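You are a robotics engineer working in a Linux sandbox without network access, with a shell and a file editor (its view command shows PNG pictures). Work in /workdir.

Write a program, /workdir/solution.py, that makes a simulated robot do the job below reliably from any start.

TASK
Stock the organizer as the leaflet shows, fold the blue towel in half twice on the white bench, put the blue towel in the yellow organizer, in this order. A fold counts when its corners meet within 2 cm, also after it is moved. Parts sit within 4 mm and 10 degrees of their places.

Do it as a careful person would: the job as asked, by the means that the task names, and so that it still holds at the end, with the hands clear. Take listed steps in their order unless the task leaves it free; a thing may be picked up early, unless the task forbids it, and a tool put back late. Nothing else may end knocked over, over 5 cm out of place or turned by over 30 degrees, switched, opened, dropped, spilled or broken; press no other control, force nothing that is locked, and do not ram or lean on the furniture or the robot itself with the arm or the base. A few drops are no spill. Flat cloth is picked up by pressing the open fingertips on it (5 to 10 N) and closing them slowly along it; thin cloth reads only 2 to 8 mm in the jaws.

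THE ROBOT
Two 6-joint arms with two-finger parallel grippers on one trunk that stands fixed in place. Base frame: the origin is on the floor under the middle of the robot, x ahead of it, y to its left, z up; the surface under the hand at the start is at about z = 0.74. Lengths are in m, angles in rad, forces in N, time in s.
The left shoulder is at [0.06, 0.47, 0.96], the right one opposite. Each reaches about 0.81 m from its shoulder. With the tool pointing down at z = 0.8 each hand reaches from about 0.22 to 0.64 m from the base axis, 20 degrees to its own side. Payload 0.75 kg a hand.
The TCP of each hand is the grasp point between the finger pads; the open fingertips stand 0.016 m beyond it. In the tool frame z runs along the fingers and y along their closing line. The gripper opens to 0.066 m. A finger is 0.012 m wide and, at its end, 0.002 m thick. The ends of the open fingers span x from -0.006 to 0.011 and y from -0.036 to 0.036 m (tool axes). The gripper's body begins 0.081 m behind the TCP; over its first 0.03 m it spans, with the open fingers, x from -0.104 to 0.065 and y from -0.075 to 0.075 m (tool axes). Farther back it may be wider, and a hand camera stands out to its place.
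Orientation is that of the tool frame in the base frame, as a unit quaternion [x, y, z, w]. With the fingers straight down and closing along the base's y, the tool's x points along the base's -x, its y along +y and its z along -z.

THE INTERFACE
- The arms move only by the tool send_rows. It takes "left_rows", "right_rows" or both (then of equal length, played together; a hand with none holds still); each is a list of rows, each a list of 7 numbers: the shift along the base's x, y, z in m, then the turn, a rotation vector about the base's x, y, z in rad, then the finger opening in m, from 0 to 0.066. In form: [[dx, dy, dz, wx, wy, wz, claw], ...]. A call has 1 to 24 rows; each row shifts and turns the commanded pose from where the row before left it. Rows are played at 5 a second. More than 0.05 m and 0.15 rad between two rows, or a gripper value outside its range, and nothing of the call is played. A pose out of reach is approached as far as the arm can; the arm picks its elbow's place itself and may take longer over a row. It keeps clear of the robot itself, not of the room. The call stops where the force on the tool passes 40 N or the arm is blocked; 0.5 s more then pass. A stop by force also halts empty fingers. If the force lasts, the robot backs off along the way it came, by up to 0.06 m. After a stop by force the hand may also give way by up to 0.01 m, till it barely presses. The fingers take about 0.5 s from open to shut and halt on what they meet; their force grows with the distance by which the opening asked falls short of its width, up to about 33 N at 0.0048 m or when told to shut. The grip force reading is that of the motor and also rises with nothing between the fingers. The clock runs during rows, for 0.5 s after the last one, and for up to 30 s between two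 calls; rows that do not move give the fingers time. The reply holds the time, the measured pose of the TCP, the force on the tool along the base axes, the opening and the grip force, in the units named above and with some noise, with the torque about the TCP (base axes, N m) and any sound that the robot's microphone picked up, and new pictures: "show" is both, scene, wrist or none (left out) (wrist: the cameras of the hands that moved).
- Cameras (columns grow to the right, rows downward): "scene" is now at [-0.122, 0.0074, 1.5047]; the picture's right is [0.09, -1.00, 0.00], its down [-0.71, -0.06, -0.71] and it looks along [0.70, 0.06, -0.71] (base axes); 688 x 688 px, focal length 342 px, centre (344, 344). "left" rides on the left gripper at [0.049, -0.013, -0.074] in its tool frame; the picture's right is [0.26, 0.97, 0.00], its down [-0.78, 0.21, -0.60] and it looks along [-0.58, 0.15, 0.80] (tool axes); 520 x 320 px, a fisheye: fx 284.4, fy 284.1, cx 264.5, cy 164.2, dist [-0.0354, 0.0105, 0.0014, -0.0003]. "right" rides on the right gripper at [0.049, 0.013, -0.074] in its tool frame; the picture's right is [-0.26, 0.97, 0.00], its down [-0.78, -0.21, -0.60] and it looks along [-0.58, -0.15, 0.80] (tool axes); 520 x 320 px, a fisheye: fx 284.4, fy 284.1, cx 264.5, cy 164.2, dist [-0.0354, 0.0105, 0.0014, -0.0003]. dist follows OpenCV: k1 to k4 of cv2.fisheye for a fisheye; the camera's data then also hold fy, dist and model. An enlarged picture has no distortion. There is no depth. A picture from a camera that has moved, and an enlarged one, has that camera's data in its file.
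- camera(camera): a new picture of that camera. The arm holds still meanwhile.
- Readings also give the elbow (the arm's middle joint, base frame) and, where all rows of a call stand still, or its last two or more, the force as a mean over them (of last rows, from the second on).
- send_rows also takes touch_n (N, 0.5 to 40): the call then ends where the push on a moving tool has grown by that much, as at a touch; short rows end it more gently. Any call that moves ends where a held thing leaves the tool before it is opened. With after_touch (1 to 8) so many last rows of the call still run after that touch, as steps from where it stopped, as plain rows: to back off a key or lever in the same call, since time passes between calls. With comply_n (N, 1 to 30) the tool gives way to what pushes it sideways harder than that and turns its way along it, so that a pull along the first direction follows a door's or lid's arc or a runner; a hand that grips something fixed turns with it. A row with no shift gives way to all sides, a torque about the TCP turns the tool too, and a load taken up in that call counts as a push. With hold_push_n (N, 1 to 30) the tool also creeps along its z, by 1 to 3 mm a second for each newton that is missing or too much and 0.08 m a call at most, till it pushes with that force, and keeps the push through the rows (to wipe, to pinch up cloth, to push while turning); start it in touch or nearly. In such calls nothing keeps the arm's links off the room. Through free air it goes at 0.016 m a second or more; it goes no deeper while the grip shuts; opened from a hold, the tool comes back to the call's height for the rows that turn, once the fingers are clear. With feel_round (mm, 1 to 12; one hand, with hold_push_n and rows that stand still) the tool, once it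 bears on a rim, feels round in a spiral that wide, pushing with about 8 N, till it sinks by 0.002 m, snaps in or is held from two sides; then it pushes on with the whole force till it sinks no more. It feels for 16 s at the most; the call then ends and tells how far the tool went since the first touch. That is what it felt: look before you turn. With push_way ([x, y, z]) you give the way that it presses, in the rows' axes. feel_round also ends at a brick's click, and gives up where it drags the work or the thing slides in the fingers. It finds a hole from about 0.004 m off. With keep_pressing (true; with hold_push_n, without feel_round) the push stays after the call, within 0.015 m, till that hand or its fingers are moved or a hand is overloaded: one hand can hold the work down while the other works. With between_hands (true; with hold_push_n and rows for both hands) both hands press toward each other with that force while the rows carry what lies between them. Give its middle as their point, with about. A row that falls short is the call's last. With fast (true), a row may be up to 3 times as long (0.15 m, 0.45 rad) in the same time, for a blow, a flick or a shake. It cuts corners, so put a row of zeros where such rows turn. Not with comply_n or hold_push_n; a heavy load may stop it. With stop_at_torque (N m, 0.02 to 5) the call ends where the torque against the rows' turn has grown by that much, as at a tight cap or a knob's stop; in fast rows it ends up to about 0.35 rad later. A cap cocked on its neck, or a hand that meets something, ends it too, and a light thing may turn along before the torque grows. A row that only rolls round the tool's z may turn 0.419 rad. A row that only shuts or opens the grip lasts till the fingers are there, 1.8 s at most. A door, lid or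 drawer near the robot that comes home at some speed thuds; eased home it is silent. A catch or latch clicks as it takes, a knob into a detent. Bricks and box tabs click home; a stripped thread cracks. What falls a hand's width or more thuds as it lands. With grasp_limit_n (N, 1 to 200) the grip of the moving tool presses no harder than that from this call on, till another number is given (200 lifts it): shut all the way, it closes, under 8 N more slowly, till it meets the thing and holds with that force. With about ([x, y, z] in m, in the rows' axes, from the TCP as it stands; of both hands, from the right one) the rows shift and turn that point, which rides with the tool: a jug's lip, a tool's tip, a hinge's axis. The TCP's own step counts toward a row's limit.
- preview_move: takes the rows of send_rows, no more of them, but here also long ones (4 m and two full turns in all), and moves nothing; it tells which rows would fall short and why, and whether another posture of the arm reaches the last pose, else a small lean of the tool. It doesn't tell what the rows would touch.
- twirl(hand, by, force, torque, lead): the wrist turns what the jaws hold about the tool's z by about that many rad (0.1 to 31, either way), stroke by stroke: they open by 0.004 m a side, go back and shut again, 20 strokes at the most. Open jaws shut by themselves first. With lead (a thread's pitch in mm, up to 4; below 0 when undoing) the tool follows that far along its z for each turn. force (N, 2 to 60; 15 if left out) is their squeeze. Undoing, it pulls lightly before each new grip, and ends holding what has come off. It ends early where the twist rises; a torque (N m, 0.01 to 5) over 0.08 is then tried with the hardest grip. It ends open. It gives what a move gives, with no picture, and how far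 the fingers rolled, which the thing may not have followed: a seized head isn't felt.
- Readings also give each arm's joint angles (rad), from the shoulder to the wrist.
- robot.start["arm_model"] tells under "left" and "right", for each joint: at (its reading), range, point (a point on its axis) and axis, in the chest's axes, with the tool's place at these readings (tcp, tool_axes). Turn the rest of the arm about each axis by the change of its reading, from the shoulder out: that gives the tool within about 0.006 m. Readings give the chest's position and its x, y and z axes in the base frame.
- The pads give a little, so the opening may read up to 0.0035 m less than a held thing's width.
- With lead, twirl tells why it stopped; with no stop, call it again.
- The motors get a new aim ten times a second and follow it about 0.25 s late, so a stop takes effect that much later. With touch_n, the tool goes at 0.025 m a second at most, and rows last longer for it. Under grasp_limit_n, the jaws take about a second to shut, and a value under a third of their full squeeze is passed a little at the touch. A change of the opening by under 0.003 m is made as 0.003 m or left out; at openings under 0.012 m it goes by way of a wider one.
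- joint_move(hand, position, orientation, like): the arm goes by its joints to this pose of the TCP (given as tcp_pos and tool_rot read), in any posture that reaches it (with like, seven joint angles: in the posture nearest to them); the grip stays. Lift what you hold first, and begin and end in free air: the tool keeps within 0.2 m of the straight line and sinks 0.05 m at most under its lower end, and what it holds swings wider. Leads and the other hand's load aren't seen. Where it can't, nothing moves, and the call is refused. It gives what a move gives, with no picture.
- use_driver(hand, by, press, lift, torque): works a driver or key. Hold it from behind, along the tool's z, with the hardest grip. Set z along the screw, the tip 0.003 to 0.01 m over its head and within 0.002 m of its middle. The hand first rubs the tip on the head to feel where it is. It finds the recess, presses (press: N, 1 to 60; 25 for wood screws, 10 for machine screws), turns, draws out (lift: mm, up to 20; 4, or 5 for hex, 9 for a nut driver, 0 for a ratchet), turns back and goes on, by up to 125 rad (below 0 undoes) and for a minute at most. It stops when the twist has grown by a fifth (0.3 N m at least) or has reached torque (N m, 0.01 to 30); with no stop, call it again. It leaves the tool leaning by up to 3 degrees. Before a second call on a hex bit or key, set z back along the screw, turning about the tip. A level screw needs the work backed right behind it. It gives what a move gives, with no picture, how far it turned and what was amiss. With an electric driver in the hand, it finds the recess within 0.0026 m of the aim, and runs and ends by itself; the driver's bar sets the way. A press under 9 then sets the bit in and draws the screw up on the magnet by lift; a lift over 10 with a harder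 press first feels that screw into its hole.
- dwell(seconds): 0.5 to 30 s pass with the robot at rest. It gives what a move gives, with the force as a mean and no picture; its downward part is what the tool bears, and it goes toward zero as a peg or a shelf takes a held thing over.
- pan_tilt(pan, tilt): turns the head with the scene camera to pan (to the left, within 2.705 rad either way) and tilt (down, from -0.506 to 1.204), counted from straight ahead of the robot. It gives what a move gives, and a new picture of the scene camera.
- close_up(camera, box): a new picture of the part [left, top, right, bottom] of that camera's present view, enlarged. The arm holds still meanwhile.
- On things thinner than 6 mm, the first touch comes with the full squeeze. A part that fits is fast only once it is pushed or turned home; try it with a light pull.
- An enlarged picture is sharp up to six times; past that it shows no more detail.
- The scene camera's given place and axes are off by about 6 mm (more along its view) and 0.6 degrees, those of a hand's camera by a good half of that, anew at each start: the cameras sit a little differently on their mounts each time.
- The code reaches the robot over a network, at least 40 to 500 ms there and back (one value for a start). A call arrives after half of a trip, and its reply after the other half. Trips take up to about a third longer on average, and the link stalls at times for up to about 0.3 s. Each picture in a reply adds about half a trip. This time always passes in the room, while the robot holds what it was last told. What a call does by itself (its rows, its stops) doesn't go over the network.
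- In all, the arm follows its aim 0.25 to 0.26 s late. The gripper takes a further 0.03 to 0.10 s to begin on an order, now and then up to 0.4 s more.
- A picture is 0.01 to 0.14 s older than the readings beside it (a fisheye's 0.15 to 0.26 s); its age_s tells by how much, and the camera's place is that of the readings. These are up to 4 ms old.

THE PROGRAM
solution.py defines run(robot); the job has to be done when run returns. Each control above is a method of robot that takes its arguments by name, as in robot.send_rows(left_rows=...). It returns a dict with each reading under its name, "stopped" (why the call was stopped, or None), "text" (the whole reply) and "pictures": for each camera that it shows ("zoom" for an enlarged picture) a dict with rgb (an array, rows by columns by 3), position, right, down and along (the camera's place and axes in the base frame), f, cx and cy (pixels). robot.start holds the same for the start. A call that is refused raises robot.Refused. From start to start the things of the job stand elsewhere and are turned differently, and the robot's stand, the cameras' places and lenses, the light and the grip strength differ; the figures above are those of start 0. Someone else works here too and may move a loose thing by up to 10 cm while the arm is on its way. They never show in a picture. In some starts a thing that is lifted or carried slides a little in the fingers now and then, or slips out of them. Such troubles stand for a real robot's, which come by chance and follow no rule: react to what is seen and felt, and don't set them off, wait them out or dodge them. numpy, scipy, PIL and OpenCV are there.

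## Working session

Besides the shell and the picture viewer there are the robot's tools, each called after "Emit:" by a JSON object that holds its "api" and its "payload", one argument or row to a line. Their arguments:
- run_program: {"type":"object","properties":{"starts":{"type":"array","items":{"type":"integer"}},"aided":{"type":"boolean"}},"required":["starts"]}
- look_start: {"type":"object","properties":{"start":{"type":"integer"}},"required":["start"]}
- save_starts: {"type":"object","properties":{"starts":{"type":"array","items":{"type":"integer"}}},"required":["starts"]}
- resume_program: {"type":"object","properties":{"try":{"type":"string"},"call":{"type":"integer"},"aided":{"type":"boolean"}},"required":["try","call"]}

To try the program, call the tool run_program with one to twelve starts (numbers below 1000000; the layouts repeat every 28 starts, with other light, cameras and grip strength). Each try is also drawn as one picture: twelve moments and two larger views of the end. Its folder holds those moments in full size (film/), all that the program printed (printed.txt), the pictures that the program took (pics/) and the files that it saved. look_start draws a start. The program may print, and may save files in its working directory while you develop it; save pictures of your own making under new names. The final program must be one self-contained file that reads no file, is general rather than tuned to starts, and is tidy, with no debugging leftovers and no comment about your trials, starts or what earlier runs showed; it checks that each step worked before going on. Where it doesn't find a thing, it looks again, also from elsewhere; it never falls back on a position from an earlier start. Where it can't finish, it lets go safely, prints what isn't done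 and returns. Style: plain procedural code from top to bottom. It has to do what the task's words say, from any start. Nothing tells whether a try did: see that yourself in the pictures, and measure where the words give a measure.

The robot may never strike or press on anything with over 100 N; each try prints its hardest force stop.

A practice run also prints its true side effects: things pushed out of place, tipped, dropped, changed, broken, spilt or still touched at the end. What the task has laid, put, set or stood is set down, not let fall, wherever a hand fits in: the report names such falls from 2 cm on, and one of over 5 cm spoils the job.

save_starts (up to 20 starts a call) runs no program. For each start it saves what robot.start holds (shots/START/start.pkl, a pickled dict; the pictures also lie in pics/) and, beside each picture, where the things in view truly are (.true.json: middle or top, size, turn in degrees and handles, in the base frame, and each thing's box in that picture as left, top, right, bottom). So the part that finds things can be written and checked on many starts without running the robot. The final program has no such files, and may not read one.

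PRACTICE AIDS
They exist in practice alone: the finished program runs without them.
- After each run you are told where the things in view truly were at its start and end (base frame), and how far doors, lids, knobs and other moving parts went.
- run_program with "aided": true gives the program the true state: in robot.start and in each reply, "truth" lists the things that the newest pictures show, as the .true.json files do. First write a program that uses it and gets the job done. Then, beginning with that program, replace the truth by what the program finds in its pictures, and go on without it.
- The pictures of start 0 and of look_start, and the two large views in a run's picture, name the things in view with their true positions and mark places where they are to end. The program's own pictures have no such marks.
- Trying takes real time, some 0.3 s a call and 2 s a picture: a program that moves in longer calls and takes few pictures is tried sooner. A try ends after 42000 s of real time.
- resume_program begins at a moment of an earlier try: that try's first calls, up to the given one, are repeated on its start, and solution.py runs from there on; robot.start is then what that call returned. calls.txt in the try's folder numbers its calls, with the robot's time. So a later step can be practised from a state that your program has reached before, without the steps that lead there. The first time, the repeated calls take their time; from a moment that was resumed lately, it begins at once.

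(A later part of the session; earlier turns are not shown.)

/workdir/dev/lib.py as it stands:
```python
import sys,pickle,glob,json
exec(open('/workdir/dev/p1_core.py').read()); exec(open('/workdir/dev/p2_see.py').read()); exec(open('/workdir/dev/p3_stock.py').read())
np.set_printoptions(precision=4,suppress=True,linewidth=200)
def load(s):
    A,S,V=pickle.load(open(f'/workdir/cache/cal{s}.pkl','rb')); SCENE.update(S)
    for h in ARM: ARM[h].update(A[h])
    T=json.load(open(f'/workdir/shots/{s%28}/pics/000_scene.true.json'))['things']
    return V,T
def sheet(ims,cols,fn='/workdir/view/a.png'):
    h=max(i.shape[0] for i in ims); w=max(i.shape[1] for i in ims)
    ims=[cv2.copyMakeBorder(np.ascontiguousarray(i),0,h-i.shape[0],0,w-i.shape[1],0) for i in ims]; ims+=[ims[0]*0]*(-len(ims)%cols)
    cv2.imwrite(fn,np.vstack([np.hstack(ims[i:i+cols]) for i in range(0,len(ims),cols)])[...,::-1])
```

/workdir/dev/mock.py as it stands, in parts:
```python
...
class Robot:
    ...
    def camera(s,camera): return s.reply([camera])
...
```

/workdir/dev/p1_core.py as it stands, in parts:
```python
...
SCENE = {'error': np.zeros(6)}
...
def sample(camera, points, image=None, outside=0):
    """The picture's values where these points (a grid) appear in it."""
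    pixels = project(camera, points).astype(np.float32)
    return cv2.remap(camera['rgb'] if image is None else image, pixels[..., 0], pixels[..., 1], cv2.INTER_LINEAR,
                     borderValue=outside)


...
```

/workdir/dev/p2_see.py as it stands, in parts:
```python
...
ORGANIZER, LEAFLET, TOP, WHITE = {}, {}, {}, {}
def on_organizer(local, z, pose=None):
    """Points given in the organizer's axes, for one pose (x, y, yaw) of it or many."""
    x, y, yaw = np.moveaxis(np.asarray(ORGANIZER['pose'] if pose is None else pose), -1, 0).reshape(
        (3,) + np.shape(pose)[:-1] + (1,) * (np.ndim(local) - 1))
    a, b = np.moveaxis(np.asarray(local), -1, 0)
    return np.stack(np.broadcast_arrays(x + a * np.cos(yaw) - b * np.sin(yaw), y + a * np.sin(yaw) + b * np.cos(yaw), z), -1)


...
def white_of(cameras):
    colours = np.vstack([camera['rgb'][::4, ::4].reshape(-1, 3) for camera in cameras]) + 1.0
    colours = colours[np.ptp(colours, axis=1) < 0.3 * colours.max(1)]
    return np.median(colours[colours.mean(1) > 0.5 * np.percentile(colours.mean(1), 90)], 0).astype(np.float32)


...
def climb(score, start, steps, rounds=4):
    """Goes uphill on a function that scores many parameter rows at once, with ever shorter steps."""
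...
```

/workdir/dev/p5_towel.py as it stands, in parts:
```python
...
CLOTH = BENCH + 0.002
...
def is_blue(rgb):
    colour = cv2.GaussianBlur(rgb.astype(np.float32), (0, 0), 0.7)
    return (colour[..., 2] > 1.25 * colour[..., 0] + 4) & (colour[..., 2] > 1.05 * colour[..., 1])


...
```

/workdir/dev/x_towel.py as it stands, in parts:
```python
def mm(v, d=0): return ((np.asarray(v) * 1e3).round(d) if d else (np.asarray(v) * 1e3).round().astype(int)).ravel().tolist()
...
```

```bash
cd /workdir; cat dev/x_dev.py dev/x_towel.py dev/x_resume.py dev/p4_slide.py dev/t22.py dev/b.sh; ls runs | tail -8; ls runs/043*
```

```text
import pickle, os, time, json
LOG=[]; TRUTH={}
_note=note
def note(reply):
    if reply.get('truth'):
        for t in reply['truth']:
            if 'nipple' not in t['name'] and 'centre' in t: TRUTH[t['name']]=t
        TRUTH['all']=reply['truth']
    if 'time' in reply: TRUTH['time']=reply['time']
    return _note(reply)
def log(*a):
    with open('log.txt','a') as f: print('%.0f'%TRUTH.get('time',0),*a,file=f)
np.set_printoptions(precision=4,suppress=True,linewidth=200)
def start_no(): return int(os.getcwd().split('start')[-1].split('_')[0])
def cached_calibrate(robot):
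    note(robot.start); fn='/workdir/cache/cal%d.pkl'%start_no()
    if os.path.exists(fn):
        follow(robot, {hand: line(hand, tcp(hand), parked(hand), 0.045) for hand in ARM})
        pic = note(robot.pan_tilt(pan=0.08, tilt=0.85))['pictures']['scene']
        A,S,V=pickle.load(open(fn,'rb')); SCENE.update(S); SCENE['picture']=pic
        for h in ARM: ARM[h]['error']=A[h]['error']; ARM[h]['fingers']=A[h]['fingers']
        return V
    t0=time.time(); V=calibrate(robot); log('cal',time.time()-t0,[len(V[h]) for h in V],SCENE['error'],[ARM[h]['error'] for h in ARM])
    pickle.dump((ARM,SCENE,V),open(fn,'wb')); pickle.dump(TRUTH,open(fn.replace('cal','truth'),'wb'))
    follow(robot, {hand: line(hand, tcp(hand), (tcp(hand)[0]+[0,0,0.1],tool(0)), 0.045) for hand in ARM})
    follow(robot, {hand: line(hand, tcp(hand), parked(hand), 0.045) for hand in ARM})
    return V
def corners(): return np.array(TRUTH['blue towel']['own_corners'])

_send=send
def send(robot,commands,grips,**o):
    r=_send(robot,commands,grips,**o)
    if r['stopped']: log('  STOP',r['stopped'][:90])
    return r
SHOT=[0]
def truth_box():
    o=TRUTH['yellow organizer']; a=np.radians(o['yaw']+90)
    return {'middle':np.array(o['centre'][:2]),'yaw':a}
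KEPT=[0]
def keep(tag,hand,view,nipple,held=None):
    cam={k:v for k,v in view.items() if k not in('colour','classes')}
    pickle.dump(dict(tag=tag,hand=hand,cam=cam,mount=ARM[hand]['camera']|{'rgb':None},pose=tcp(hand),width=ARM[hand]['width'],k=NIPPLES.index(nipple) if False else [n is nipple for n in NIPPLES].index(True),held=held,nipples=[dict(n) for n in NIPPLES],org=ORGANIZER['pose'],white=dict(WHITE),truth=TRUTH.get('all')),open('k%03d_%s.pkl'%(KEPT[0],tag),'wb')); KEPT[0]+=1
def log_truth():
    out=[]
    for n in NIPPLES:
        T=[t for t in TRUTH.get('all',[]) if t['name'].startswith(n['kind']) and abs(t['size'][2]-n['length'])<0.003]
        out.append(n['state'][:2]+(':%d/%d'%(1e3*norm(np.array(T[0]['centre'])-n['middle']),T[0]['tilt']) if T and n['middle'] is not None else ''))
    log('TRUTH',*out)
def begin(robot):
    V = cached_calibrate(robot)
    for h in ARM: ARM[h]['camera'] = mounted(hand_view(robot, h), tcp(h))
    WHITE.update(scene=white_of(SCENE['bench']), left=white_of(V['left']), right=white_of(V['right']))
    find_bench([read_view(c, 'scene') for c in SCENE['bench']])
    H = cv2.dilate(ARM['right']['fingers'].astype(np.uint8), np.ones((5, 5)))
    return [read_view(c, 'right', H) for c in V['right']]
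def keep_views(views):
    pickle.dump(dict(views=[{k:v for k,v in w.items() if k not in('colour','classes')}|{'seen':w['colour'][...,3]>0.5} for w in views],nipples=[dict(n) for n in NIPPLES],org=ORGANIZER['pose'],white=dict(WHITE),top=dict(TOP),truth=TRUTH.get('all')),open('s%03d.pkl'%KEPT[0],'wb'))
def experiment(robot): pass
LIMIT=[1e9]
_follow=follow
def follow(robot,paths,grip=None,**o):
    if TRUTH.get('time',0)>LIMIT[0]: LIMIT[0]=1e9; raise GiveUp('time limit')
    return _follow(robot,paths,grip,**o)

def mm(v, d=0): return ((np.asarray(v) * 1e3).round(d) if d else (np.asarray(v) * 1e3).round().astype(int)).ravel().tolist()
OFFS = []
def tc(): return corners() + (at(np.median(OFFS, 0), 0) if OFFS else 0)
def learn_offset(outline):
    C = outline_corners(outline)
    for p in corners():
        c = min(C, key=lambda c: norm(c['point'] - p[:2]))
        if p[2] < 0.7425 and abs(c['angle'] - 1.57) < 0.3 and norm(c['point'] - p[:2]) < 0.018: OFFS.append(c['point'] - 0.001 * c['inward'] - p[:2])
def nearest_true(p):
    if 'blue towel' not in TRUTH: return ''
    k = np.argmin(norm(tc() - p)); return 'c%d%s' % (k, str(mm(tc()[k] - p)).replace(' ', ''))
def true_gaps():
    if 'blue towel' not in TRUTH: return ''
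    T = tc(); return ' '.join('%d-%d%s' % (j, i, str(mm(T[j] - T[i])).replace(' ', '')) for i in range(4) for j in range(4) if (T[i][2], i) < (T[j][2], j) and norm(T[i] - T[j]) < 0.07)
def snap(tag,arrows=(),mid=(0.52,0.2),half=0.33):
    cam=TOWEL['camera']; g=level_grid(mid,half,0.001,0.743); im=sample(cam,g)[::-1,::-1,::-1].copy()
    px=lambda q:(int((mid[1]+half-q[1])*1e3),int((mid[0]+half-q[0])*1e3)); T=TRUTH.get('blue towel')
    for k,p in enumerate(tc() if T else []):
        u=px(on_level(cam['pos'],unit(p-cam['pos']),0.743))
        cv2.circle(im,u,3,(0,0,255),1); cv2.putText(im,'%d:%d'%(k,round((p[2]-0.74)*1e3)),(u[0]+5,u[1]),0,0.7,(0,0,255),2)
    for a,b in arrows: cv2.arrowedLine(im,px(a),px(b),(0,160,0),2,tipLength=0.08)
    cv2.putText(im,'s%d.%d %s'%(start_no(),SHOT[0],tag),(5,36),0,1.2,(0,100,0),3)
    cv2.imwrite('top%02d.png'%SHOT[0],im); dump(cam,tag,'top%02d.pkl'%SHOT[0]); SHOT[0]+=1
    log('TOP',SHOT[0]-1,tag,T and T['lies_open'],T and mm(tc()))
def dump(cam,tag,fn=None,**more):
    if fn is None: fn='w%03d_%s.pkl'%(KEPT[0],tag); KEPT[0]+=1
    T=TRUTH.get('blue towel')
    pickle.dump(dict(more,cam=cam,tag=tag,truth=T,tc=T and tc(),top=dict(TOP,towel=None),org=dict(ORGANIZER),leaf=dict(LEAFLET),pose={h:tcp(h) for h in ARM},tips={h:tips(h) for h in ARM if 'tip' in ARM[h]}),open(fn,'wb'))
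def wide(robot, tag, z=0.9):
    cam = scene_zoom(robot, at(fold_corner() + [0.07, 0.16], z), 0.25); dump(cam, tag); log('  ', tag, mm(tc()) if 'blue towel' in TRUTH else '', [ARM[h]['width'] for h in ARM], true_gaps())

def resumed(robot, dumpfile):
    note(robot.start); note(robot.dwell(seconds=0.5))
    A,S,V=pickle.load(open('/workdir/cache/cal%d.pkl'%start_no(),'rb')); SCENE.update(S)
    for h in ARM: ARM[h]['error']=A[h]['error']; ARM[h]['fingers']=A[h]['fingers']; ARM[h]['grip']=min(ARM[h]['width'],OPEN)
    SCENE['picture']=note(robot.camera(camera='scene'))['pictures']['scene']
    D=pickle.load(open('/workdir/runs/'+dumpfile,'rb')); TOP.update(D['top']); ORGANIZER.update(D['org']); LEAFLET.update(D['leaf'])
    WHITE.update(scene=white_of(SCENE['bench']), left=white_of(V['left']), right=white_of(V['right']))
    OFFS.append((D['tc'][0]-np.array(D['truth']['own_corners'])[0])[:2]); TOWEL['middle']=D['tc'].mean(0)[:2]
def peek(robot, tag, hands=(), half=0.2, at_=None):
    p = np.mean([tcp(h)[0] for h in hands], 0) - [0, 0, 0.03] if at_ is None else at_
    dump(scene_zoom(robot, p, half), tag + '_s')
    for h in hands: dump(hand_view(robot, h), tag + '_' + h[0])
    log('  ', tag, mm(tc()) if 'blue towel' in TRUTH else '', [ARM[h]['width'] for h in hands], true_gaps())


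# ---------------------------------------------------------------- making room on the bench

ASIDE = {'left': (np.array([0.3, 0.6, 0.93]), tool(0.3)), 'right': (np.array([0.27, -0.47, 0.97]), tool(0.3))}
EASY_REACH = 0.56            # a more stretched arm reads its own friction as a high force
SPIN = 0.028                 # pushed this far (m) beside its centre of mass, the organizer turns by 1 rad per m


def cross(a, b):
    return a[..., 0] * b[..., 1] - a[..., 1] * b[..., 0]


def low_tip(axes):
    """The lowest point of the fingertips, in the tool's axes."""
    return np.stack(np.broadcast_arrays(0.002 + 0.006 * np.clip(-axes[..., 2, 0] / 0.1, -1, 1), 0, TIP), -1)


def strain(hand, positions, axes):
    return np.maximum(norm(positions - HAND * axes[..., 2] - SHOULDER[hand]) - EASY_REACH, 0)


def stand_aside(robot):
    """Takes the empty hands out of the scene camera's view of the bench's middle."""
    for _ in range(2):
        paths = {}
        for hand in ARM:
            position, axes = tcp(hand)
            if norm(position - ASIDE[hand][0]) > 0.04 and 'tip' not in ARM[hand]:
                clear = position + max(0.92 - position[2], 0) * (UP - 0.5 * axes[:, 2] * [1, 1, 0]), axes
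                paths[hand] = line(hand, (position, axes), clear, 0.048) + line(hand, clear, ASIDE[hand], 0.048)
        if paths:
            follow(robot, paths)


def leaflet_gap(points):
    behind, aside = np.moveaxis((points[..., :2] - LEAFLET['pose'][:2]) @ rot_z(LEAFLET['pose'][2])[:2, :2], -1, 0)
    return np.maximum(-behind, np.abs(aside) - 0.21)


def organizer_corners(poses=None):
    return on_organizer(HALF_ORGANIZER * [[1, 1], [-1, -1], [1, -1], [-1, 1]], BENCH, poses)[..., :2]


def organizer_weight():
    """The organizer's centre of mass, in its own axes."""
    seated = in_state('seated')
    masses = np.array([0.5] + [140 * nipple['radius'] * nipple['length'] for nipple in seated])
    return masses @ ([(-0.035, 0)] + [nipple['place'] for nipple in seated]) / masses.sum()


def possible_pushes():
    """Pushes with the open fingertips on each side of the organizer. Yields their poses and the organizer's along them."""
    weight, gone = organizer_weight(), np.arange(0, 0.42, 0.003)
    for side in np.arange(4) * np.pi / 2:
        normal, across = heading(side), heading(side + np.pi / 2)
        half = HALF_ORGANIZER @ np.abs(across) - 0.042
        for place in np.r_[np.linspace(-half, half, 9), weight @ across + np.array([-0.012, 0, 0.012])]:
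            yaws = ORGANIZER['pose'][2] + gone * (weight @ across - place) / SPIN
            centres = on_organizer(weight, 0)[:2] + 0.003 * (np.cumsum(heading(yaws + side), 1).T - heading(yaws[0] + side))
            poses = np.column_stack([centres - rot_z(yaws)[:, :2, :2] @ weight, yaws])
            touches = on_organizer(place * across - HALF_ORGANIZER * normal, BENCH + 0.006, poses)
            steps = np.unique(np.searchsorted(np.cumsum(norm(np.diff(touches, axis=0))), np.arange(0, 0.4, 0.014))[:-1])
            for lean in (0.5, 0.8):
                axes = tool(yaws[steps] + side, lean)
                yield touches[steps] - np.einsum('nij,nj->ni', axes, low_tip(axes)), axes, poses[steps]


def best_push(cost):
    """The hand and the path of the push that lowers a cost of the organizer's pose the most, or None."""
    corners, heights = organizer_corners(), widened(height_map(), 0.004)
    room = min(leaflet_gap(corners).min() - 0.005, 0.015), min(bench_margin(corners).min() - 0.003, -0.03)
    best = (cost(ORGANIZER['pose'][None])[0] - 0.012, None)
    for positions, axes, poses in possible_pushes():
        corners, start = organizer_corners(poses), positions[0] - 0.022 * unit(axes[0, :, 2] * [1, 1, 0])
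        doubt = 0.025 * np.abs(poses[:, 2] - poses[0, 2])
        free = (leaflet_gap(corners).min(1) > room[0] + doubt) & (bench_margin(corners).min(1) > room[1] + doubt)
        crowded = max(sunk(heights, gripper_points(OPEN), start, axes[0]), 0)
        for hand in ARM:
            fine = np.cumprod(free & reaches(hand, positions, axes) & reaches(hand, start, axes[0])) > 0
            costs = cost(poses) + doubt + 0.3 * (strain(hand, positions, axes) + crowded) + 10 * ~fine
            if costs.min() < best[0] and leaflet_gap(start - 0.15 * axes[0, :, 2]) > 0.06:
                best = (costs.min(), (hand, [(start, axes[0])] + list(zip(positions, axes))[:np.argmin(costs) + 1], poses[np.argmin(costs)]))
    return best[1]


def find_organizer_again(robot, near):
    stand_aside(robot)
    for half in (0.3, 0.45):
        pose = find_organizer(scene_look(robot, near, half))
        if pose is not None:
            return place_organizer(pose)
    raise GiveUp('the organizer is not to be seen')


def slide_organizer(robot, cost, enough, tries):
    """Pushes the organizer till the cost of its pose is low enough. Returns the poses that it was pushed from."""
    left_behind = []
    for _ in range(tries):
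        push = best_push(cost) if cost(ORGANIZER['pose'][None])[0] > enough else None
        if push is None:
            break
        hand, path, expected = push
        if travel(robot, hand, path[0], height_map(), grip=OPEN):
            left_behind.append(ORGANIZER['pose'])
            follow(robot, {hand: path[1:]})
            log('  pushed', hand, mm(tcp(hand)[0] - path[0][0]), mm(tcp(hand)[0] - path[-1][0]), ARM[hand]['force'])
            position, axes = tcp(hand)
            move(robot, hand, position - 0.025 * axes[:, 2], axes)
        before = ORGANIZER['pose']  #dev
        find_organizer_again(robot, (ORGANIZER['pose'][:2] + expected[:2]) / 2)
        log('  slid', mm(ORGANIZER['pose'] - before), 'of', mm(expected - before), 'now', ORGANIZER['pose'], 'left', mm(organizer_corners()[:, 1].max()))
    return left_behind


def make_room(robot):
    """Slides the organizer to the right, so that both hands reach the free part of the bench. Returns the way back."""
    def cost(poses):
        in_the_way = np.maximum(organizer_corners(poses)[..., 1].max(1) + 0.09, 0)
        return in_the_way * (1 + np.abs(wrap(4 * poses[:, 2])) / 3)

    return slide_organizer(robot, cost, 0.05, 5)[::-1]


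def slide_back(robot, way_back):
    """Slides the organizer back through these poses. Tells whether it ends near the last."""
    for goal in way_back:
        def cost(poses):
            return norm(poses[:, :2] - goal[:2]) + 0.12 * np.abs(wrap(poses[:, 2] - goal[2]))

        slide_organizer(robot, cost, 0.03, 4 if goal is way_back[-1] else 1)
    return not way_back or cost(ORGANIZER['pose'][None])[0] < 0.05

_run = run
def rect(x0, y0, x1, y1):
    P = np.array([(x0, y0), (x1, y0), (x1, y1), (x0, y1)])
    return np.vstack([np.linspace(a, b, int(norm(a - b) / 0.002), endpoint=False) for a, b in zip(P, np.roll(P, -1, 0))])
def run(robot):
    global look_at_towel, towel_outline, corner_in
    D = pickle.load(open('/workdir/runs/026_start0/top02.pkl', 'rb')); TOP.update(D['top'])
    import inspect
    S = {'k': 0}
    flat, once, turned, quarter, staged, done = rect(0.29, 0.01, 0.62, 0.305), rect(0.31, 0.0, 0.48, 0.3), rect(0.3, 0.05, 0.6, 0.217), rect(0.31, 0.02, 0.465, 0.19), rect(0.46, -0.06, 0.63, 0.095), rect(0.48, -0.31, 0.65, -0.16)
    def look_at_towel(robot):
        stand_aside(robot); TOWEL['camera'] = D['cam']; names = [f.function for f in inspect.stack()]; S['k'] += 1
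        if 'put_towel_in' in names: S['p'] = S.get('p', 0) + 1; return [quarter, staged, done][min(S['p'] - 1, 2)]
        if 'turn_to' in names: return turned
        if 'show' in names or S.get('f2'): return quarter
        return flat if S['k'] == 1 and 'all' in VAR[0] else once
    def towel_outline(cam):
        if 'fold_again' in [f.function for f in inspect.stack()]: S['f2'] = 1; return quarter
        return once
    corner_in = lambda cam, corner, w=0: corner['point'] + 0.002
    _run(robot)
_fo = follow
def follow(robot, paths, grip=None, **o):
    if len(paths) == 2:
        G = gripper_points(0.03)[::3]; g = [cKDTree(a[0] + G @ a[1].T).query(b[0] + G @ b[1].T)[0].min() for a, b in zip(paths['left'], paths['right'])]
        if min(g) < 0.06: log('      PATHGAP', mm(g), mm(paths['left'][-1][0]), mm(paths['right'][-1][0]))
    return _fo(robot, paths, grip, **o)
#!/bin/bash
# b.sh expfile... : build solution.py from the parts + dev helpers + experiment
cd /workdir; cat dev/p[0-8]_*.py dev/x_*.py > solution.py; for f in "$@"; do cat dev/$f >> solution.py; done
036_start0
037_start0
038_start0
039_start0
040_start0
041_start0
042_start0
043_start0
calls.txt
film
film.png
log.txt
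pics
printed.txt
solution.py
top00.pkl
top00.png
top01.pkl
top01.png
w000_over_l.pkl
w001_over_r.pkl
w002_held_s.pkl
w003_held_l.pkl
w004_held_r.pkl
w005_up_s.pkl
w006_up_l.pkl
w007_up_r.pkl
w008_over_s.pkl
w009_again_l.pkl
w010_again_r.pkl
w011_low_s.pkl
w012_low_l.pkl
w013_low_r.pkl
w014_open_s.pkl
w015_open_l.pkl
w016_open_r.pkl
w017_F2_above.pkl
```

```bash
cd /workdir; cat runs/043_start0/log.txt; cat dev/mv.py; python3 dev/mv.py 043_start0 3 520 held_s up_s over_s low_s open_s F2_above
```

```text
195 VARIANT a
203     down ([1, -2, -3], [-7, -5, 1])
207    shoved left [5, -5, -1] [-16, 2, 9] [-13.7  10.8  16.7]
213   TURNED 1-2[13,7,9] 0-3[7,-2,7] (array([0.4614, 0.1115]), 0.3050512969493866, 0.1668228954076767, np.float64(3.140354017366797))
213 TOP 0 turned 0.49 [606, 194, 748, 320, 193, 750, 307, 186, 741, 599, 196, 741]
218    over left ([0, 0], 'c2[-3,1,-1]')
218    over right ([3, 4], 'c2[-29,153,-1]')
221     down ([2, -1, -2], [-11, -10, 0]) ([1, 3, -1], [19, 1, 2])
231     closed ('left', 0.0032, 'c1[-5,4,20]') ('right', 0.0035, 'c1[-23,114,26]')
231    held [-21, 18] [22, 16] 1-2[9,-4,6] 0-3[-3,4,4]
231    held [586, 197, 746, 326, 172, 769, 317, 176, 763, 589, 193, 742] [0.0032, 0.0035] 1-2[9,-4,6] 0-3[-3,4,4]
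236    gap [48]
236    up [428, 200, 750, 276, 160, 883, 272, 150, 883, 434, 198, 743] [0.0035, 0.0035] 2-1[-4,-10,0] 0-3[-6,2,7]
242    gap [72]
242    over [424, 200, 748, 371, 181, 835, 371, 178, 836, 430, 198, 743] [] 2-1[0,-3,1] 0-3[-6,2,5]
242    expected [463, 208] c3[-33,-11,1]
246    gap [88]
246    placed [0, -4, 1] [-3, 4, 8] c2[5,12,13] [array([-0.4192, -0.5841, -0.695 ]), array([-0.2574,  0.6091, -0.7502])]
246    low [422, 200, 749, 388, 176, 772, 388, 174, 772, 429, 198, 745] [0.0022, 0.0032] 1-0[-34,-24,23] 2-0[-34,-26,23] 2-1[0,-2,0] 0-3[-7,2,4] 1-3[-41,-22,27] 2-3[-41,-24,27]
249    open [423, 201, 748, 427, 169, 750, 432, 165, 750, 429, 199, 744] [0.0302, 0.03] 1-0[4,-32,2] 2-0[9,-36,2] 2-1[5,-4,0] 0-3[-6,2,4] 1-3[-2,-30,6] 2-3[3,-34,6]
258 TOP 1 F2 0.25 [423, 201, 747, 426, 170, 746, 431, 166, 747, 429, 199, 743]
258 F2 2-0[8,-35,0] 0-1[-3,31,1] 2-1[5,-4,1] 0-3[-6,2,4] 1-3[-3,-29,3] 2-3[2,-33,4] (array([0.3964, 0.0893]), 0.19174575805664062, 0.14350087940692902, np.float64(1.9048173144056324))
# mv.py RUN_startN cols width names... : montage of dumps by tag or topNN
import sys; exec(open('/workdir/dev/lib.py').read())
run,cols,W=sys.argv[1],int(sys.argv[2]),int(sys.argv[3]); H=W*3//4; ims=[]
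for tag in sys.argv[4:]:
  for fn in ([f'/workdir/runs/{run}/{tag}.pkl'] if tag.startswith('top') else sorted(glob.glob(f'/workdir/runs/{run}/w*_{tag}.pkl'))):
    d=pickle.load(open(fn,'rb')); im=d['cam']['rgb'].copy()
    if d.get('tc') is not None:
      for k,p in enumerate(project(d['cam'],d['tc'])):
        p=np.clip(p,-999,2000); cv2.circle(im,tuple(int(v) for v in p),5,(255,0,0),1); cv2.putText(im,str(k),(int(p[0])+8,int(p[1])+k*6-6),0,0.6,(255,0,0),2)
    im=cv2.resize(im,(W,W*im.shape[0]//im.shape[1]),interpolation=cv2.INTER_AREA)
    if im.shape[0]>H: o=(im.shape[0]-H)//2; im=im[o:o+H].copy()
    cv2.putText(im,tag+' '+d['tag']*tag.startswith('top'),(3,14),0,0.5,(0,255,0),1); ims.append(im)
sheet(ims,cols)
```

View /workdir/view/a.png

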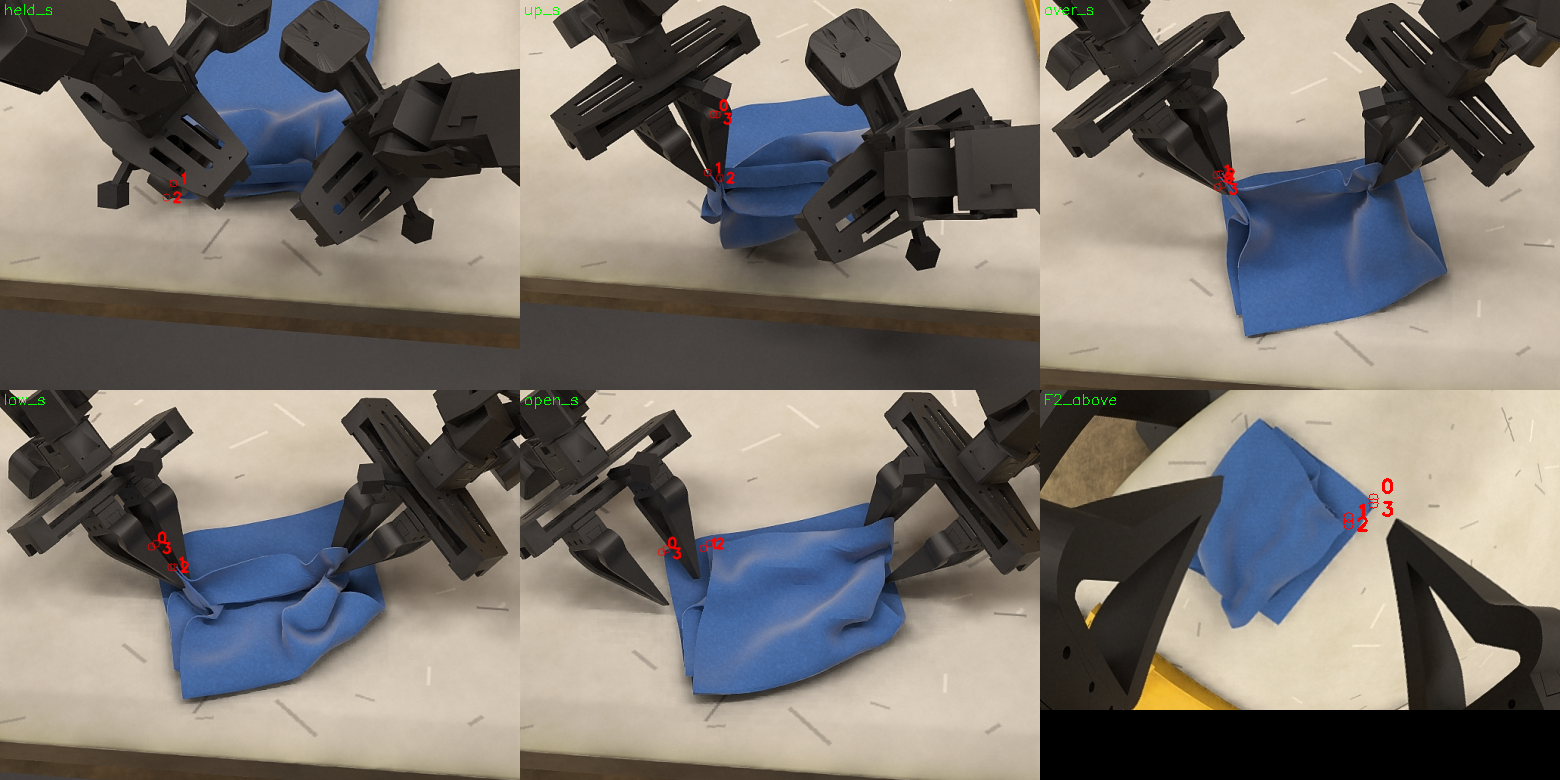

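```bash
cd /workdir; python3 dev/mv.py 043_start0 4 400 held_l held_r up_l up_r again_l again_r low_l low_r open_l open_r; cat > /tmp/q.py <<'E'
exec(open('/workdir/dev/lib.py').read())
for fn in sorted(glob.glob('/workdir/runs/043_start0/w*_s.pkl')):
    d=pickle.load(open(fn,'rb')); print(d['tag'], {h:mm(p) for h,p in d['tips'].items()}, mm(d['tc']))
E
python3 /tmp/q.py; cat dev/lib.py
```

```text
import sys,pickle,glob,json
exec(open('/workdir/dev/p1_core.py').read()); exec(open('/workdir/dev/p2_see.py').read()); exec(open('/workdir/dev/p3_stock.py').read())
np.set_printoptions(precision=4,suppress=True,linewidth=200)
def load(s):
    A,S,V=pickle.load(open(f'/workdir/cache/cal{s}.pkl','rb')); SCENE.update(S)
    for h in ARM: ARM[h].update(A[h])
    T=json.load(open(f'/workdir/shots/{s%28}/pics/000_scene.true.json'))['things']
    return V,T
def sheet(ims,cols,fn='/workdir/view/a.png'):
    h=max(i.shape[0] for i in ims); w=max(i.shape[1] for i in ims)
    ims=[cv2.copyMakeBorder(np.ascontiguousarray(i),0,h-i.shape[0],0,w-i.shape[1],0) for i in ims]; ims+=[ims[0]*0]*(-len(ims)%cols)
    cv2.imwrite(fn,np.vstack([np.hstack(ims[i:i+cols]) for i in range(0,len(ims),cols)])[...,::-1])Traceback (most recent call last):
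  File "/tmp/q.py", line 3, in <module>
    d=pickle.load(open(fn,'rb')); print(d['tag'], {h:mm(p) for h,p in d['tips'].items()}, mm(d['tc']))
                                                     ^^
NameError: name 'mm' is not defined
```

View /workdir/view/a.png

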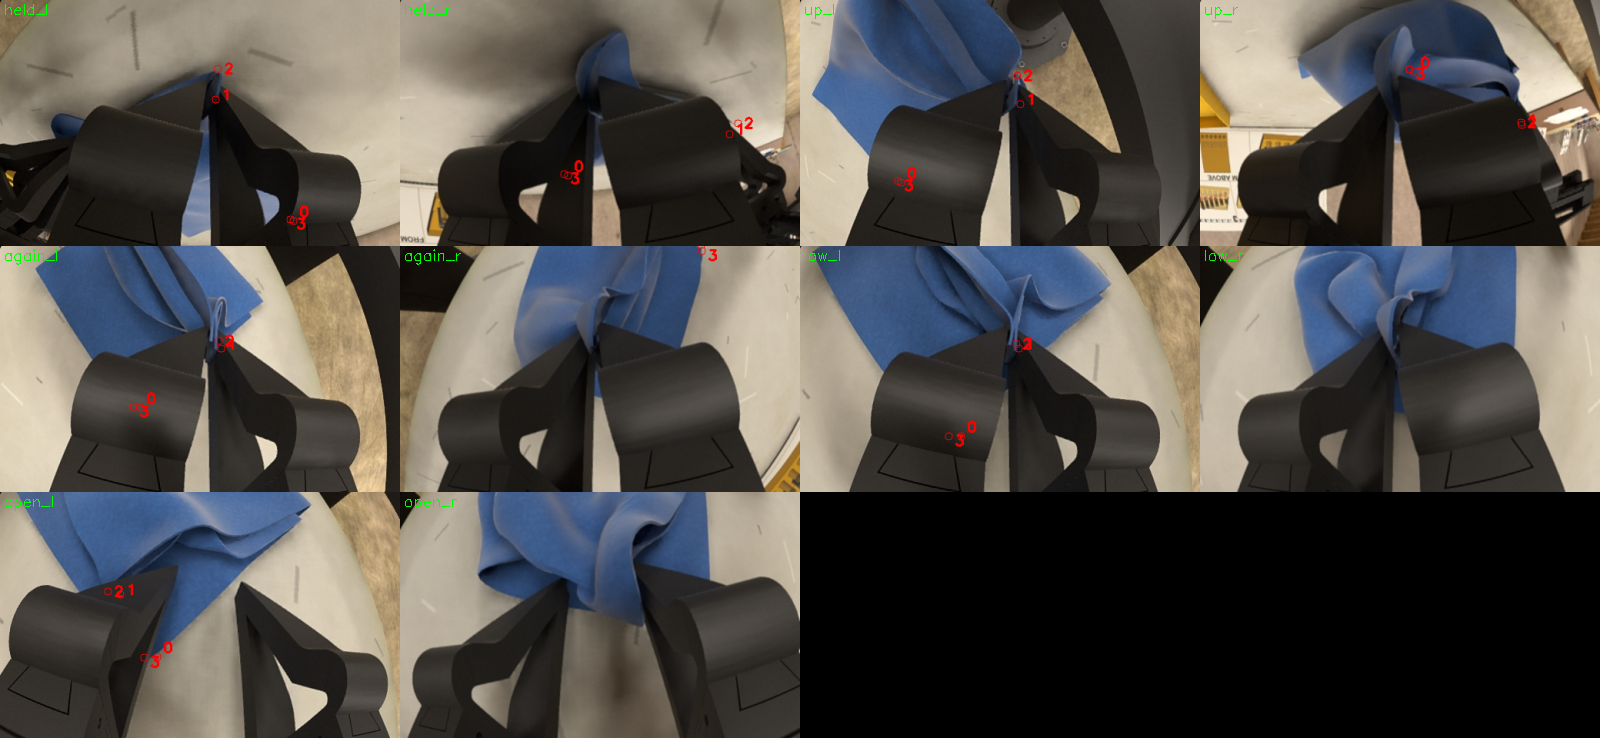

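```bash
cd /workdir; echo "
def mm(v): return (np.asarray(v) * 1e3).round().astype(int).ravel().tolist()" >> dev/lib.py; python3 /tmp/q.py; grep -n "^def " dev/p2_see.py dev/p3_stock.py | cut -c1-140
```

```text
held_s {'left': [331, 167, 749], 'right': [349, 57, 743]} [586, 197, 746, 326, 172, 769, 317, 176, 763, 589, 193, 742]
up_s {'left': [274, 152, 864], 'right': [285, 57, 858]} [428, 200, 750, 276, 160, 883, 272, 150, 883, 434, 198, 743]
over_s {'left': [367, 170, 819], 'right': [378, 69, 823]} [424, 200, 748, 371, 181, 835, 371, 178, 836, 430, 198, 743]
low_s {'left': [382, 162, 759], 'right': [396, 60, 766]} [423, 200, 749, 388, 176, 772, 388, 174, 772, 429, 198, 745]
open_s {'left': [386, 176, 752], 'right': [418, 41, 755]} [423, 201, 748, 427, 169, 750, 432, 165, 750, 429, 199, 744]
dev/p2_see.py:19:def on_organizer(local, z, pose=None):
dev/p2_see.py:27:def in_organizer(points):
dev/p2_see.py:31:def organizer_gap(points):
dev/p2_see.py:36:def ground(points):
dev/p2_see.py:41:def seat_of(nipple):
dev/p2_see.py:47:def ramp(values, zero, one):
dev/p2_see.py:51:def white_of(cameras):
dev/p2_see.py:57:def read_view(camera, source, hidden=None):
dev/p2_see.py:74:def finger_points(opening, side):
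dev/p2_see.py:80:def finger_hulls(opening):
dev/p2_see.py:84:def hand_look(robot, hand):
dev/p2_see.py:88:def blanked(view, clouds):
dev/p2_see.py:93:def scene_look(robot, middle, half):
dev/p2_see.py:97:def climb(score, start, steps, rounds=4):
dev/p2_see.py:111:def edge_strength(view, points, outward):
dev/p2_see.py:119:def find_bench(views):
dev/p2_see.py:131:def bench_margin(points):
dev/p2_see.py:135:def organizer_pattern(local):
dev/p2_see.py:141:def organizer_likeness(view, points):
dev/p2_see.py:146:def fit_holes(view, pose, turn):
dev/p2_see.py:165:def fit_block(views, nipple):
dev/p2_see.py:200:def find_organizer(view):
dev/p2_see.py:215:def find_leaflet(views):
dev/p2_see.py:232:def nipple_outline(nipple, middle, axis, margin=0.0):
dev/p2_see.py:238:def without(view, nipples):
dev/p2_see.py:244:def nipple_axes(eye, middles, axes):
dev/p2_see.py:253:def ring(along, radius, degrees):
dev/p2_see.py:257:def nipple_pattern(nipple):
dev/p2_see.py:276:def nipple_scores(views, nipple, middles, axes):
dev/p2_see.py:289:def resting(nipple, rows):
dev/p2_see.py:296:def row_of(nipple):
dev/p2_see.py:300:def rest_at(nipple, row):
dev/p2_see.py:305:def fit_resting(views, nipple, row, step=0.002):
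dev/p2_see.py:309:def likelihood(views, nipple, rows):
dev/p2_see.py:315:def best_place(views, nipple, lying):
dev/p2_see.py:335:def find_nipples(views, postures):
dev/p2_see.py:352:def nipple_edges(view, nipple, middles, axes):
dev/p2_see.py:365:def fit_closely(view, nipple):
dev/p3_stock.py:12:def gripper_points(opening):
dev/p3_stock.py:20:def height_map(but=None):
dev/p3_stock.py:37:def widened(heights, margin):
dev/p3_stock.py:41:def height_at(heights, points):
dev/p3_stock.py:46:def sunk(heights, points, positions, axes):
dev/p3_stock.py:52:def travel(robot, hand, goal, heights, load=(), grip=None):
dev/p3_stock.py:73:def park(robot, hand):
dev/p3_stock.py:79:def look_pose(hand, near, nipple, points, worth, opening, load=None):
dev/p3_stock.py:104:def point_of(hand, point):
dev/p3_stock.py:110:def lift(robot, hand, height, step=0.006):
dev/p3_stock.py:115:def aim(robot, hand, point, target, within):
dev/p3_stock.py:141:def opening_for(nipple):
dev/p3_stock.py:145:def frames_of(nipple):
dev/p3_stock.py:152:def grasps(hand, nipple, middle, frames, layers):
dev/p3_stock.py:172:def carry_plan(hand, picks, puts, middle):
dev/p3_stock.py:178:def plan_move(nipple, aside=False):
dev/p3_stock.py:202:def next_move():
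dev/p3_stock.py:223:def place_organizer(pose):
dev/p3_stock.py:230:def in_state(state):
dev/p3_stock.py:234:def look_over_bench(robot):
dev/p3_stock.py:251:def bore_shows(view, nipple):
dev/p3_stock.py:259:def check_nipples(views):
dev/p3_stock.py:273:def search_nipples(robot, hand_views):
dev/p3_stock.py:294:def foot_of(nipple, held):
dev/p3_stock.py:299:def fit_held(view, pose, nipple, held):
dev/p3_stock.py:318:def upright_at(nipple, held, axes, foot):
dev/p3_stock.py:325:def look_at_held(robot, hand, nipple, held):
dev/p3_stock.py:340:def holding(hand, nipple):
dev/p3_stock.py:344:def take(robot, nipple, plan, hand_views):
dev/p3_stock.py:378:def let_go_of(robot, hand, nipple, state):
dev/p3_stock.py:384:def stand(robot, hand, nipple, held, axes, spot):
dev/p3_stock.py:398:def sinks_in(robot, hand, foot, rim):
dev/p3_stock.py:410:def measure_hole(robot, hand, nipple, held, axes):
dev/p3_stock.py:429:def seat(robot, hand, nipple, held, axes):
dev/p3_stock.py:464:def stock_organizer(robot, hand_views):
```

```bash
cd /workdir; sed -n 1,135p dev/p2_see.py
```

```text
# ---------------------------------------------------------------- the things on the bench

FLOOR, BLOCK, WALL = 0.744, 0.764, 0.77      # heights of the organizer
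HALF_ORGANIZER = np.array([0.165, 0.128])    # its x runs from the labels to the tray
THREAD = 0.0129                              # the length of a nipple's threaded ends
KINDS = {'brass': {'radius': 0.0106, 'bore': 0.0077, 'row': -0.130, 'hole': 0.01165},
         'black': {'radius': 0.0132, 'bore': 0.0103, 'row': -0.077, 'hole': 0.0143}}

# As the leaflet has it: brass in the front row, then black in the back row, each from 1.5 in at the left to 4 in.
NIPPLES = [dict(KINDS[kind], kind=kind, name=f'{1.5 + size / 2:g} in {kind} nipple', length=0.0254 * (1.5 + size / 2),
                place=np.array([KINDS[kind]['row'], 0.1 - 0.04 * size]), state='lost', middle=None, axis=UP,
                failed=[], not_at=[], moves=0)
           for kind in KINDS for size in range(6)]
ORGANIZER, LEAFLET, TOP, WHITE = {}, {}, {}, {}


def on_organizer(local, z, pose=None):
    """Points given in the organizer's axes, for one pose (x, y, yaw) of it or many."""
    x, y, yaw = np.moveaxis(np.asarray(ORGANIZER['pose'] if pose is None else pose), -1, 0).reshape(
        (3,) + np.shape(pose)[:-1] + (1,) * (np.ndim(local) - 1))
    a, b = np.moveaxis(np.asarray(local), -1, 0)
    return np.stack(np.broadcast_arrays(x + a * np.cos(yaw) - b * np.sin(yaw), y + a * np.sin(yaw) + b * np.cos(yaw), z), -1)


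def in_organizer(points):
    return (points[..., :2] - ORGANIZER['pose'][:2]) @ rot_z(ORGANIZER['pose'][2])[:2, :2]


def organizer_gap(points):
    outside = np.abs(in_organizer(points)) - HALF_ORGANIZER
    return norm(np.maximum(outside, 0)) + np.minimum(outside.max(-1), 0)


def ground(points):
    """The height of what a thing would rest on at these points."""
    return np.where(organizer_gap(points) > 0, BENCH, np.where(in_organizer(points)[..., 0] < -0.055, BLOCK, FLOOR))


def seat_of(nipple):
    return on_organizer(nipple['place'], FLOOR + nipple['length'] / 2)


# ---------------------------------------------------------------- reading pictures

def ramp(values, zero, one):
    return np.clip((values - zero) / (one - zero), 0, 1)


def white_of(cameras):
    colours = np.vstack([camera['rgb'][::4, ::4].reshape(-1, 3) for camera in cameras]) + 1.0
    colours = colours[np.ptp(colours, axis=1) < 0.3 * colours.max(1)]
    return np.median(colours[colours.mean(1) > 0.5 * np.percentile(colours.mean(1), 90)], 0).astype(np.float32)


def read_view(camera, source, hidden=None):
    """Adds the picture's colours relative to the bench's, and how pale, yellow, dark and grey each pixel is."""
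    colour = cv2.GaussianBlur(camera['rgb'].astype(np.float32), (0, 0), 0.8) / WHITE[source]
    light = colour.mean(2)
    warmth = (colour[..., 0] - colour[..., 2]) / (colour[..., 0] + colour[..., 2] + 0.1)
    yellow = ramp(warmth, 0.14, 0.3)
    dark = ramp(light, 0.38 - 0.03 * yellow, 0.28 - 0.06 * yellow)
    pale = ramp(light, 0.55, 0.68) * (1 - yellow) * ramp(warmth, -0.15, -0.08)
    classes = np.dstack([pale, yellow * (1 - dark), dark, np.maximum(1 - pale - dark - yellow * (1 - dark), 0)])
    seen = np.ones_like(light) if hidden is None else 1 - hidden.astype(np.float32)
    return dict(camera, colour=np.dstack([colour, seen]), classes=classes * seen[..., None])


# Cross sections of a finger: z, its least and most x, and its least and most y counted from the pad.
FINGER = np.array([(0.016, -0.004, 0.008, 0.0, 0.003), (-0.034, -0.024, 0.022, 0.006, 0.02), (-0.081, -0.026, 0.026, 0.008, 0.028)])


def finger_points(opening, side):
    return np.array([(x, side * (opening / 2 + y), z) for z in np.linspace(0.016, -0.081, 17)
                     for x0, x1, y0, y1 in [[np.interp(-z, -FINGER[:, 0], FINGER[:, k]) for k in range(1, 5)]]
                     for x in np.linspace(x0, x1, 4) for y in (y0, y1)])


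def finger_hulls(opening):
    return [points[points[:, 2] > -0.05] for points in (finger_points(opening, side) for side in (-1, 1))]


def hand_look(robot, hand):
    return read_view(hand_view(robot, hand), hand, covered(ARM[hand]['camera'], finger_hulls(ARM[hand]['width']), 2))


def blanked(view, clouds):
    seen = 1 - covered(view, clouds)[..., None]
    return dict(view, colour=view['colour'] * seen, classes=view['classes'] * seen)


def scene_look(robot, middle, half):
    return read_view(scene_zoom(robot, at(middle, BENCH + 0.02), half), 'scene')


def climb(score, start, steps, rounds=4):
    """Goes uphill on a function that scores many parameter rows at once, with ever shorter steps."""
    moves = np.array(np.meshgrid(*[[0, -1, 1]] * len(start))).reshape(len(start), -1).T
    best, steps = np.array(start, float), np.array(steps, float)
    for _ in range(rounds):
        for _ in range(8):
            scores = score(best + moves * steps)
            best = best + moves[np.argmax(scores)] * steps
            if np.argmax(scores) == 0:
                break
        steps = steps / 2
    return best, scores.max()


def edge_strength(view, points, outward):
    """The change in colour across contours, and whether both of their sides are in sight."""
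    inside, outside = (sample(view, points + way * outward, view['colour']) for way in (-1, 1))
    return (outside - inside)[..., :3], np.minimum(inside[..., 3], outside[..., 3]) > 0.99


# ---------------------------------------------------------------- finding the bench, the organizer and the leaflet

def find_bench(views):
    """Finds the near, left and right edges of the bench's top, each as a point and the way inward from it."""
    grid = level_grid((0.55, 0.1), 0.9, 0.004)[115:-170]
    pale = np.max([sample(view, grid, view['classes'])[..., 0] for view in views], axis=0) > 0.5
    _, labels, stats, _ = cv2.connectedComponentsWithStats(cv2.morphologyEx(pale.astype(np.uint8), cv2.MORPH_OPEN, np.ones((5, 5))))
    points = grid[np.isin(labels, 1 + np.flatnonzero(stats[1:, 4] > 2000)), :2]
    yaw = min(np.radians(np.arange(-10, 10.1, 0.25)),
              key=lambda yaw: np.mean(points @ heading(yaw)) - np.percentile(points @ heading(yaw), 0.3))
    TOP['inward'] = np.array([heading(yaw), heading(yaw + np.pi / 2), heading(yaw - np.pi / 2)])
    TOP['edges'] = np.percentile(points @ TOP['inward'].T, 0.1, axis=0)


def bench_margin(points):
    return (points[..., :2] @ TOP['inward'].T - TOP['edges']).min(-1)


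def organizer_pattern(local):
```

```bash
cd /workdir; cat > dev/e24.py <<'E'

def far_end(camera, guess, width):
    """The far left corner (x, y, heading) of the half that lies, from its far edge and the sides next to it. Or None."""
    blue = is_blue(camera['rgb'])
    bare = ~blue & (cv2.GaussianBlur(camera['rgb'], (0, 0), 1).mean(2) > 0.5 * WHITE['scene'].mean())
    shades = cv2.GaussianBlur(np.dstack([blue, bare]).astype(np.float32), (0, 0), 2)
    marks = np.array([(0, -y, 1, 0, 1) for y in np.arange(0.004, width - 0.02, 0.004)]
                     + [(-x, y, 0, side, weight * (1.5 - x / 0.06)) for x in np.arange(0.004, 0.08, 0.004)
                        for y, side, weight in ((0, 1, 1), (-width, -1, 0.4))])

    def score(poses):
        inside, outside = (sample(camera, on_organizer(marks[:, :2] + way * marks[:, 2:4], CLOTH + 0.003, poses), shades)
                           for way in (-0.0025, 0.0025))
        return (inside[..., 0] * outside[..., 1]) @ marks[:, 4]

    steps = np.meshgrid(np.arange(-0.06, 0.061, 0.004), np.arange(-0.04, 0.041, 0.004), np.arange(-0.45, 0.46, 0.05))
    poses = guess + np.stack(steps, -1).reshape(-1, 3)
    pose, best = climb(score, poses[np.argmax(score(poses))], [0.002, 0.002, 0.025])
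    log('   far end', mm(pose), '%.1f' % best)
    return pose if best > 14 else None
E
cat > /tmp/q.py <<'E'
exec(open('/workdir/dev/lib.py').read()); exec(open('/workdir/dev/p4_slide.py').read()); exec(open('/workdir/dev/p5_towel.py').read()); exec(open('/workdir/dev/e24.py').read())
log=print; load(0); WHITE['scene']=white_of(SCENE['bench'])
import time
for t in ('up_s','over_s','low_s','open_s'):
    d=pickle.load(open(glob.glob('/workdir/runs/043_start0/w*_%s.pkl'%t)[0],'rb')); t0=time.time()
    far_end(d['cam'],np.array([0.45,0.2,0.1]),0.16); print(mm(d['tc'][[0,3]]), time.time()-t0)
E
python3 /tmp/q.py
```

```text
   far end [440, 192, 228] 18.8
[428, 200, 750, 434, 198, 743] 0.18004274368286133
   far end [432, 200, 272] 34.0
[424, 200, 748, 430, 198, 743] 0.0944664478302002
   far end [433, 201, 300] 26.8
[423, 200, 749, 429, 198, 745] 0.09976029396057129
   far end [431, 202, 319] 37.7
[423, 201, 748, 429, 199, 744] 0.09874153137207031
```

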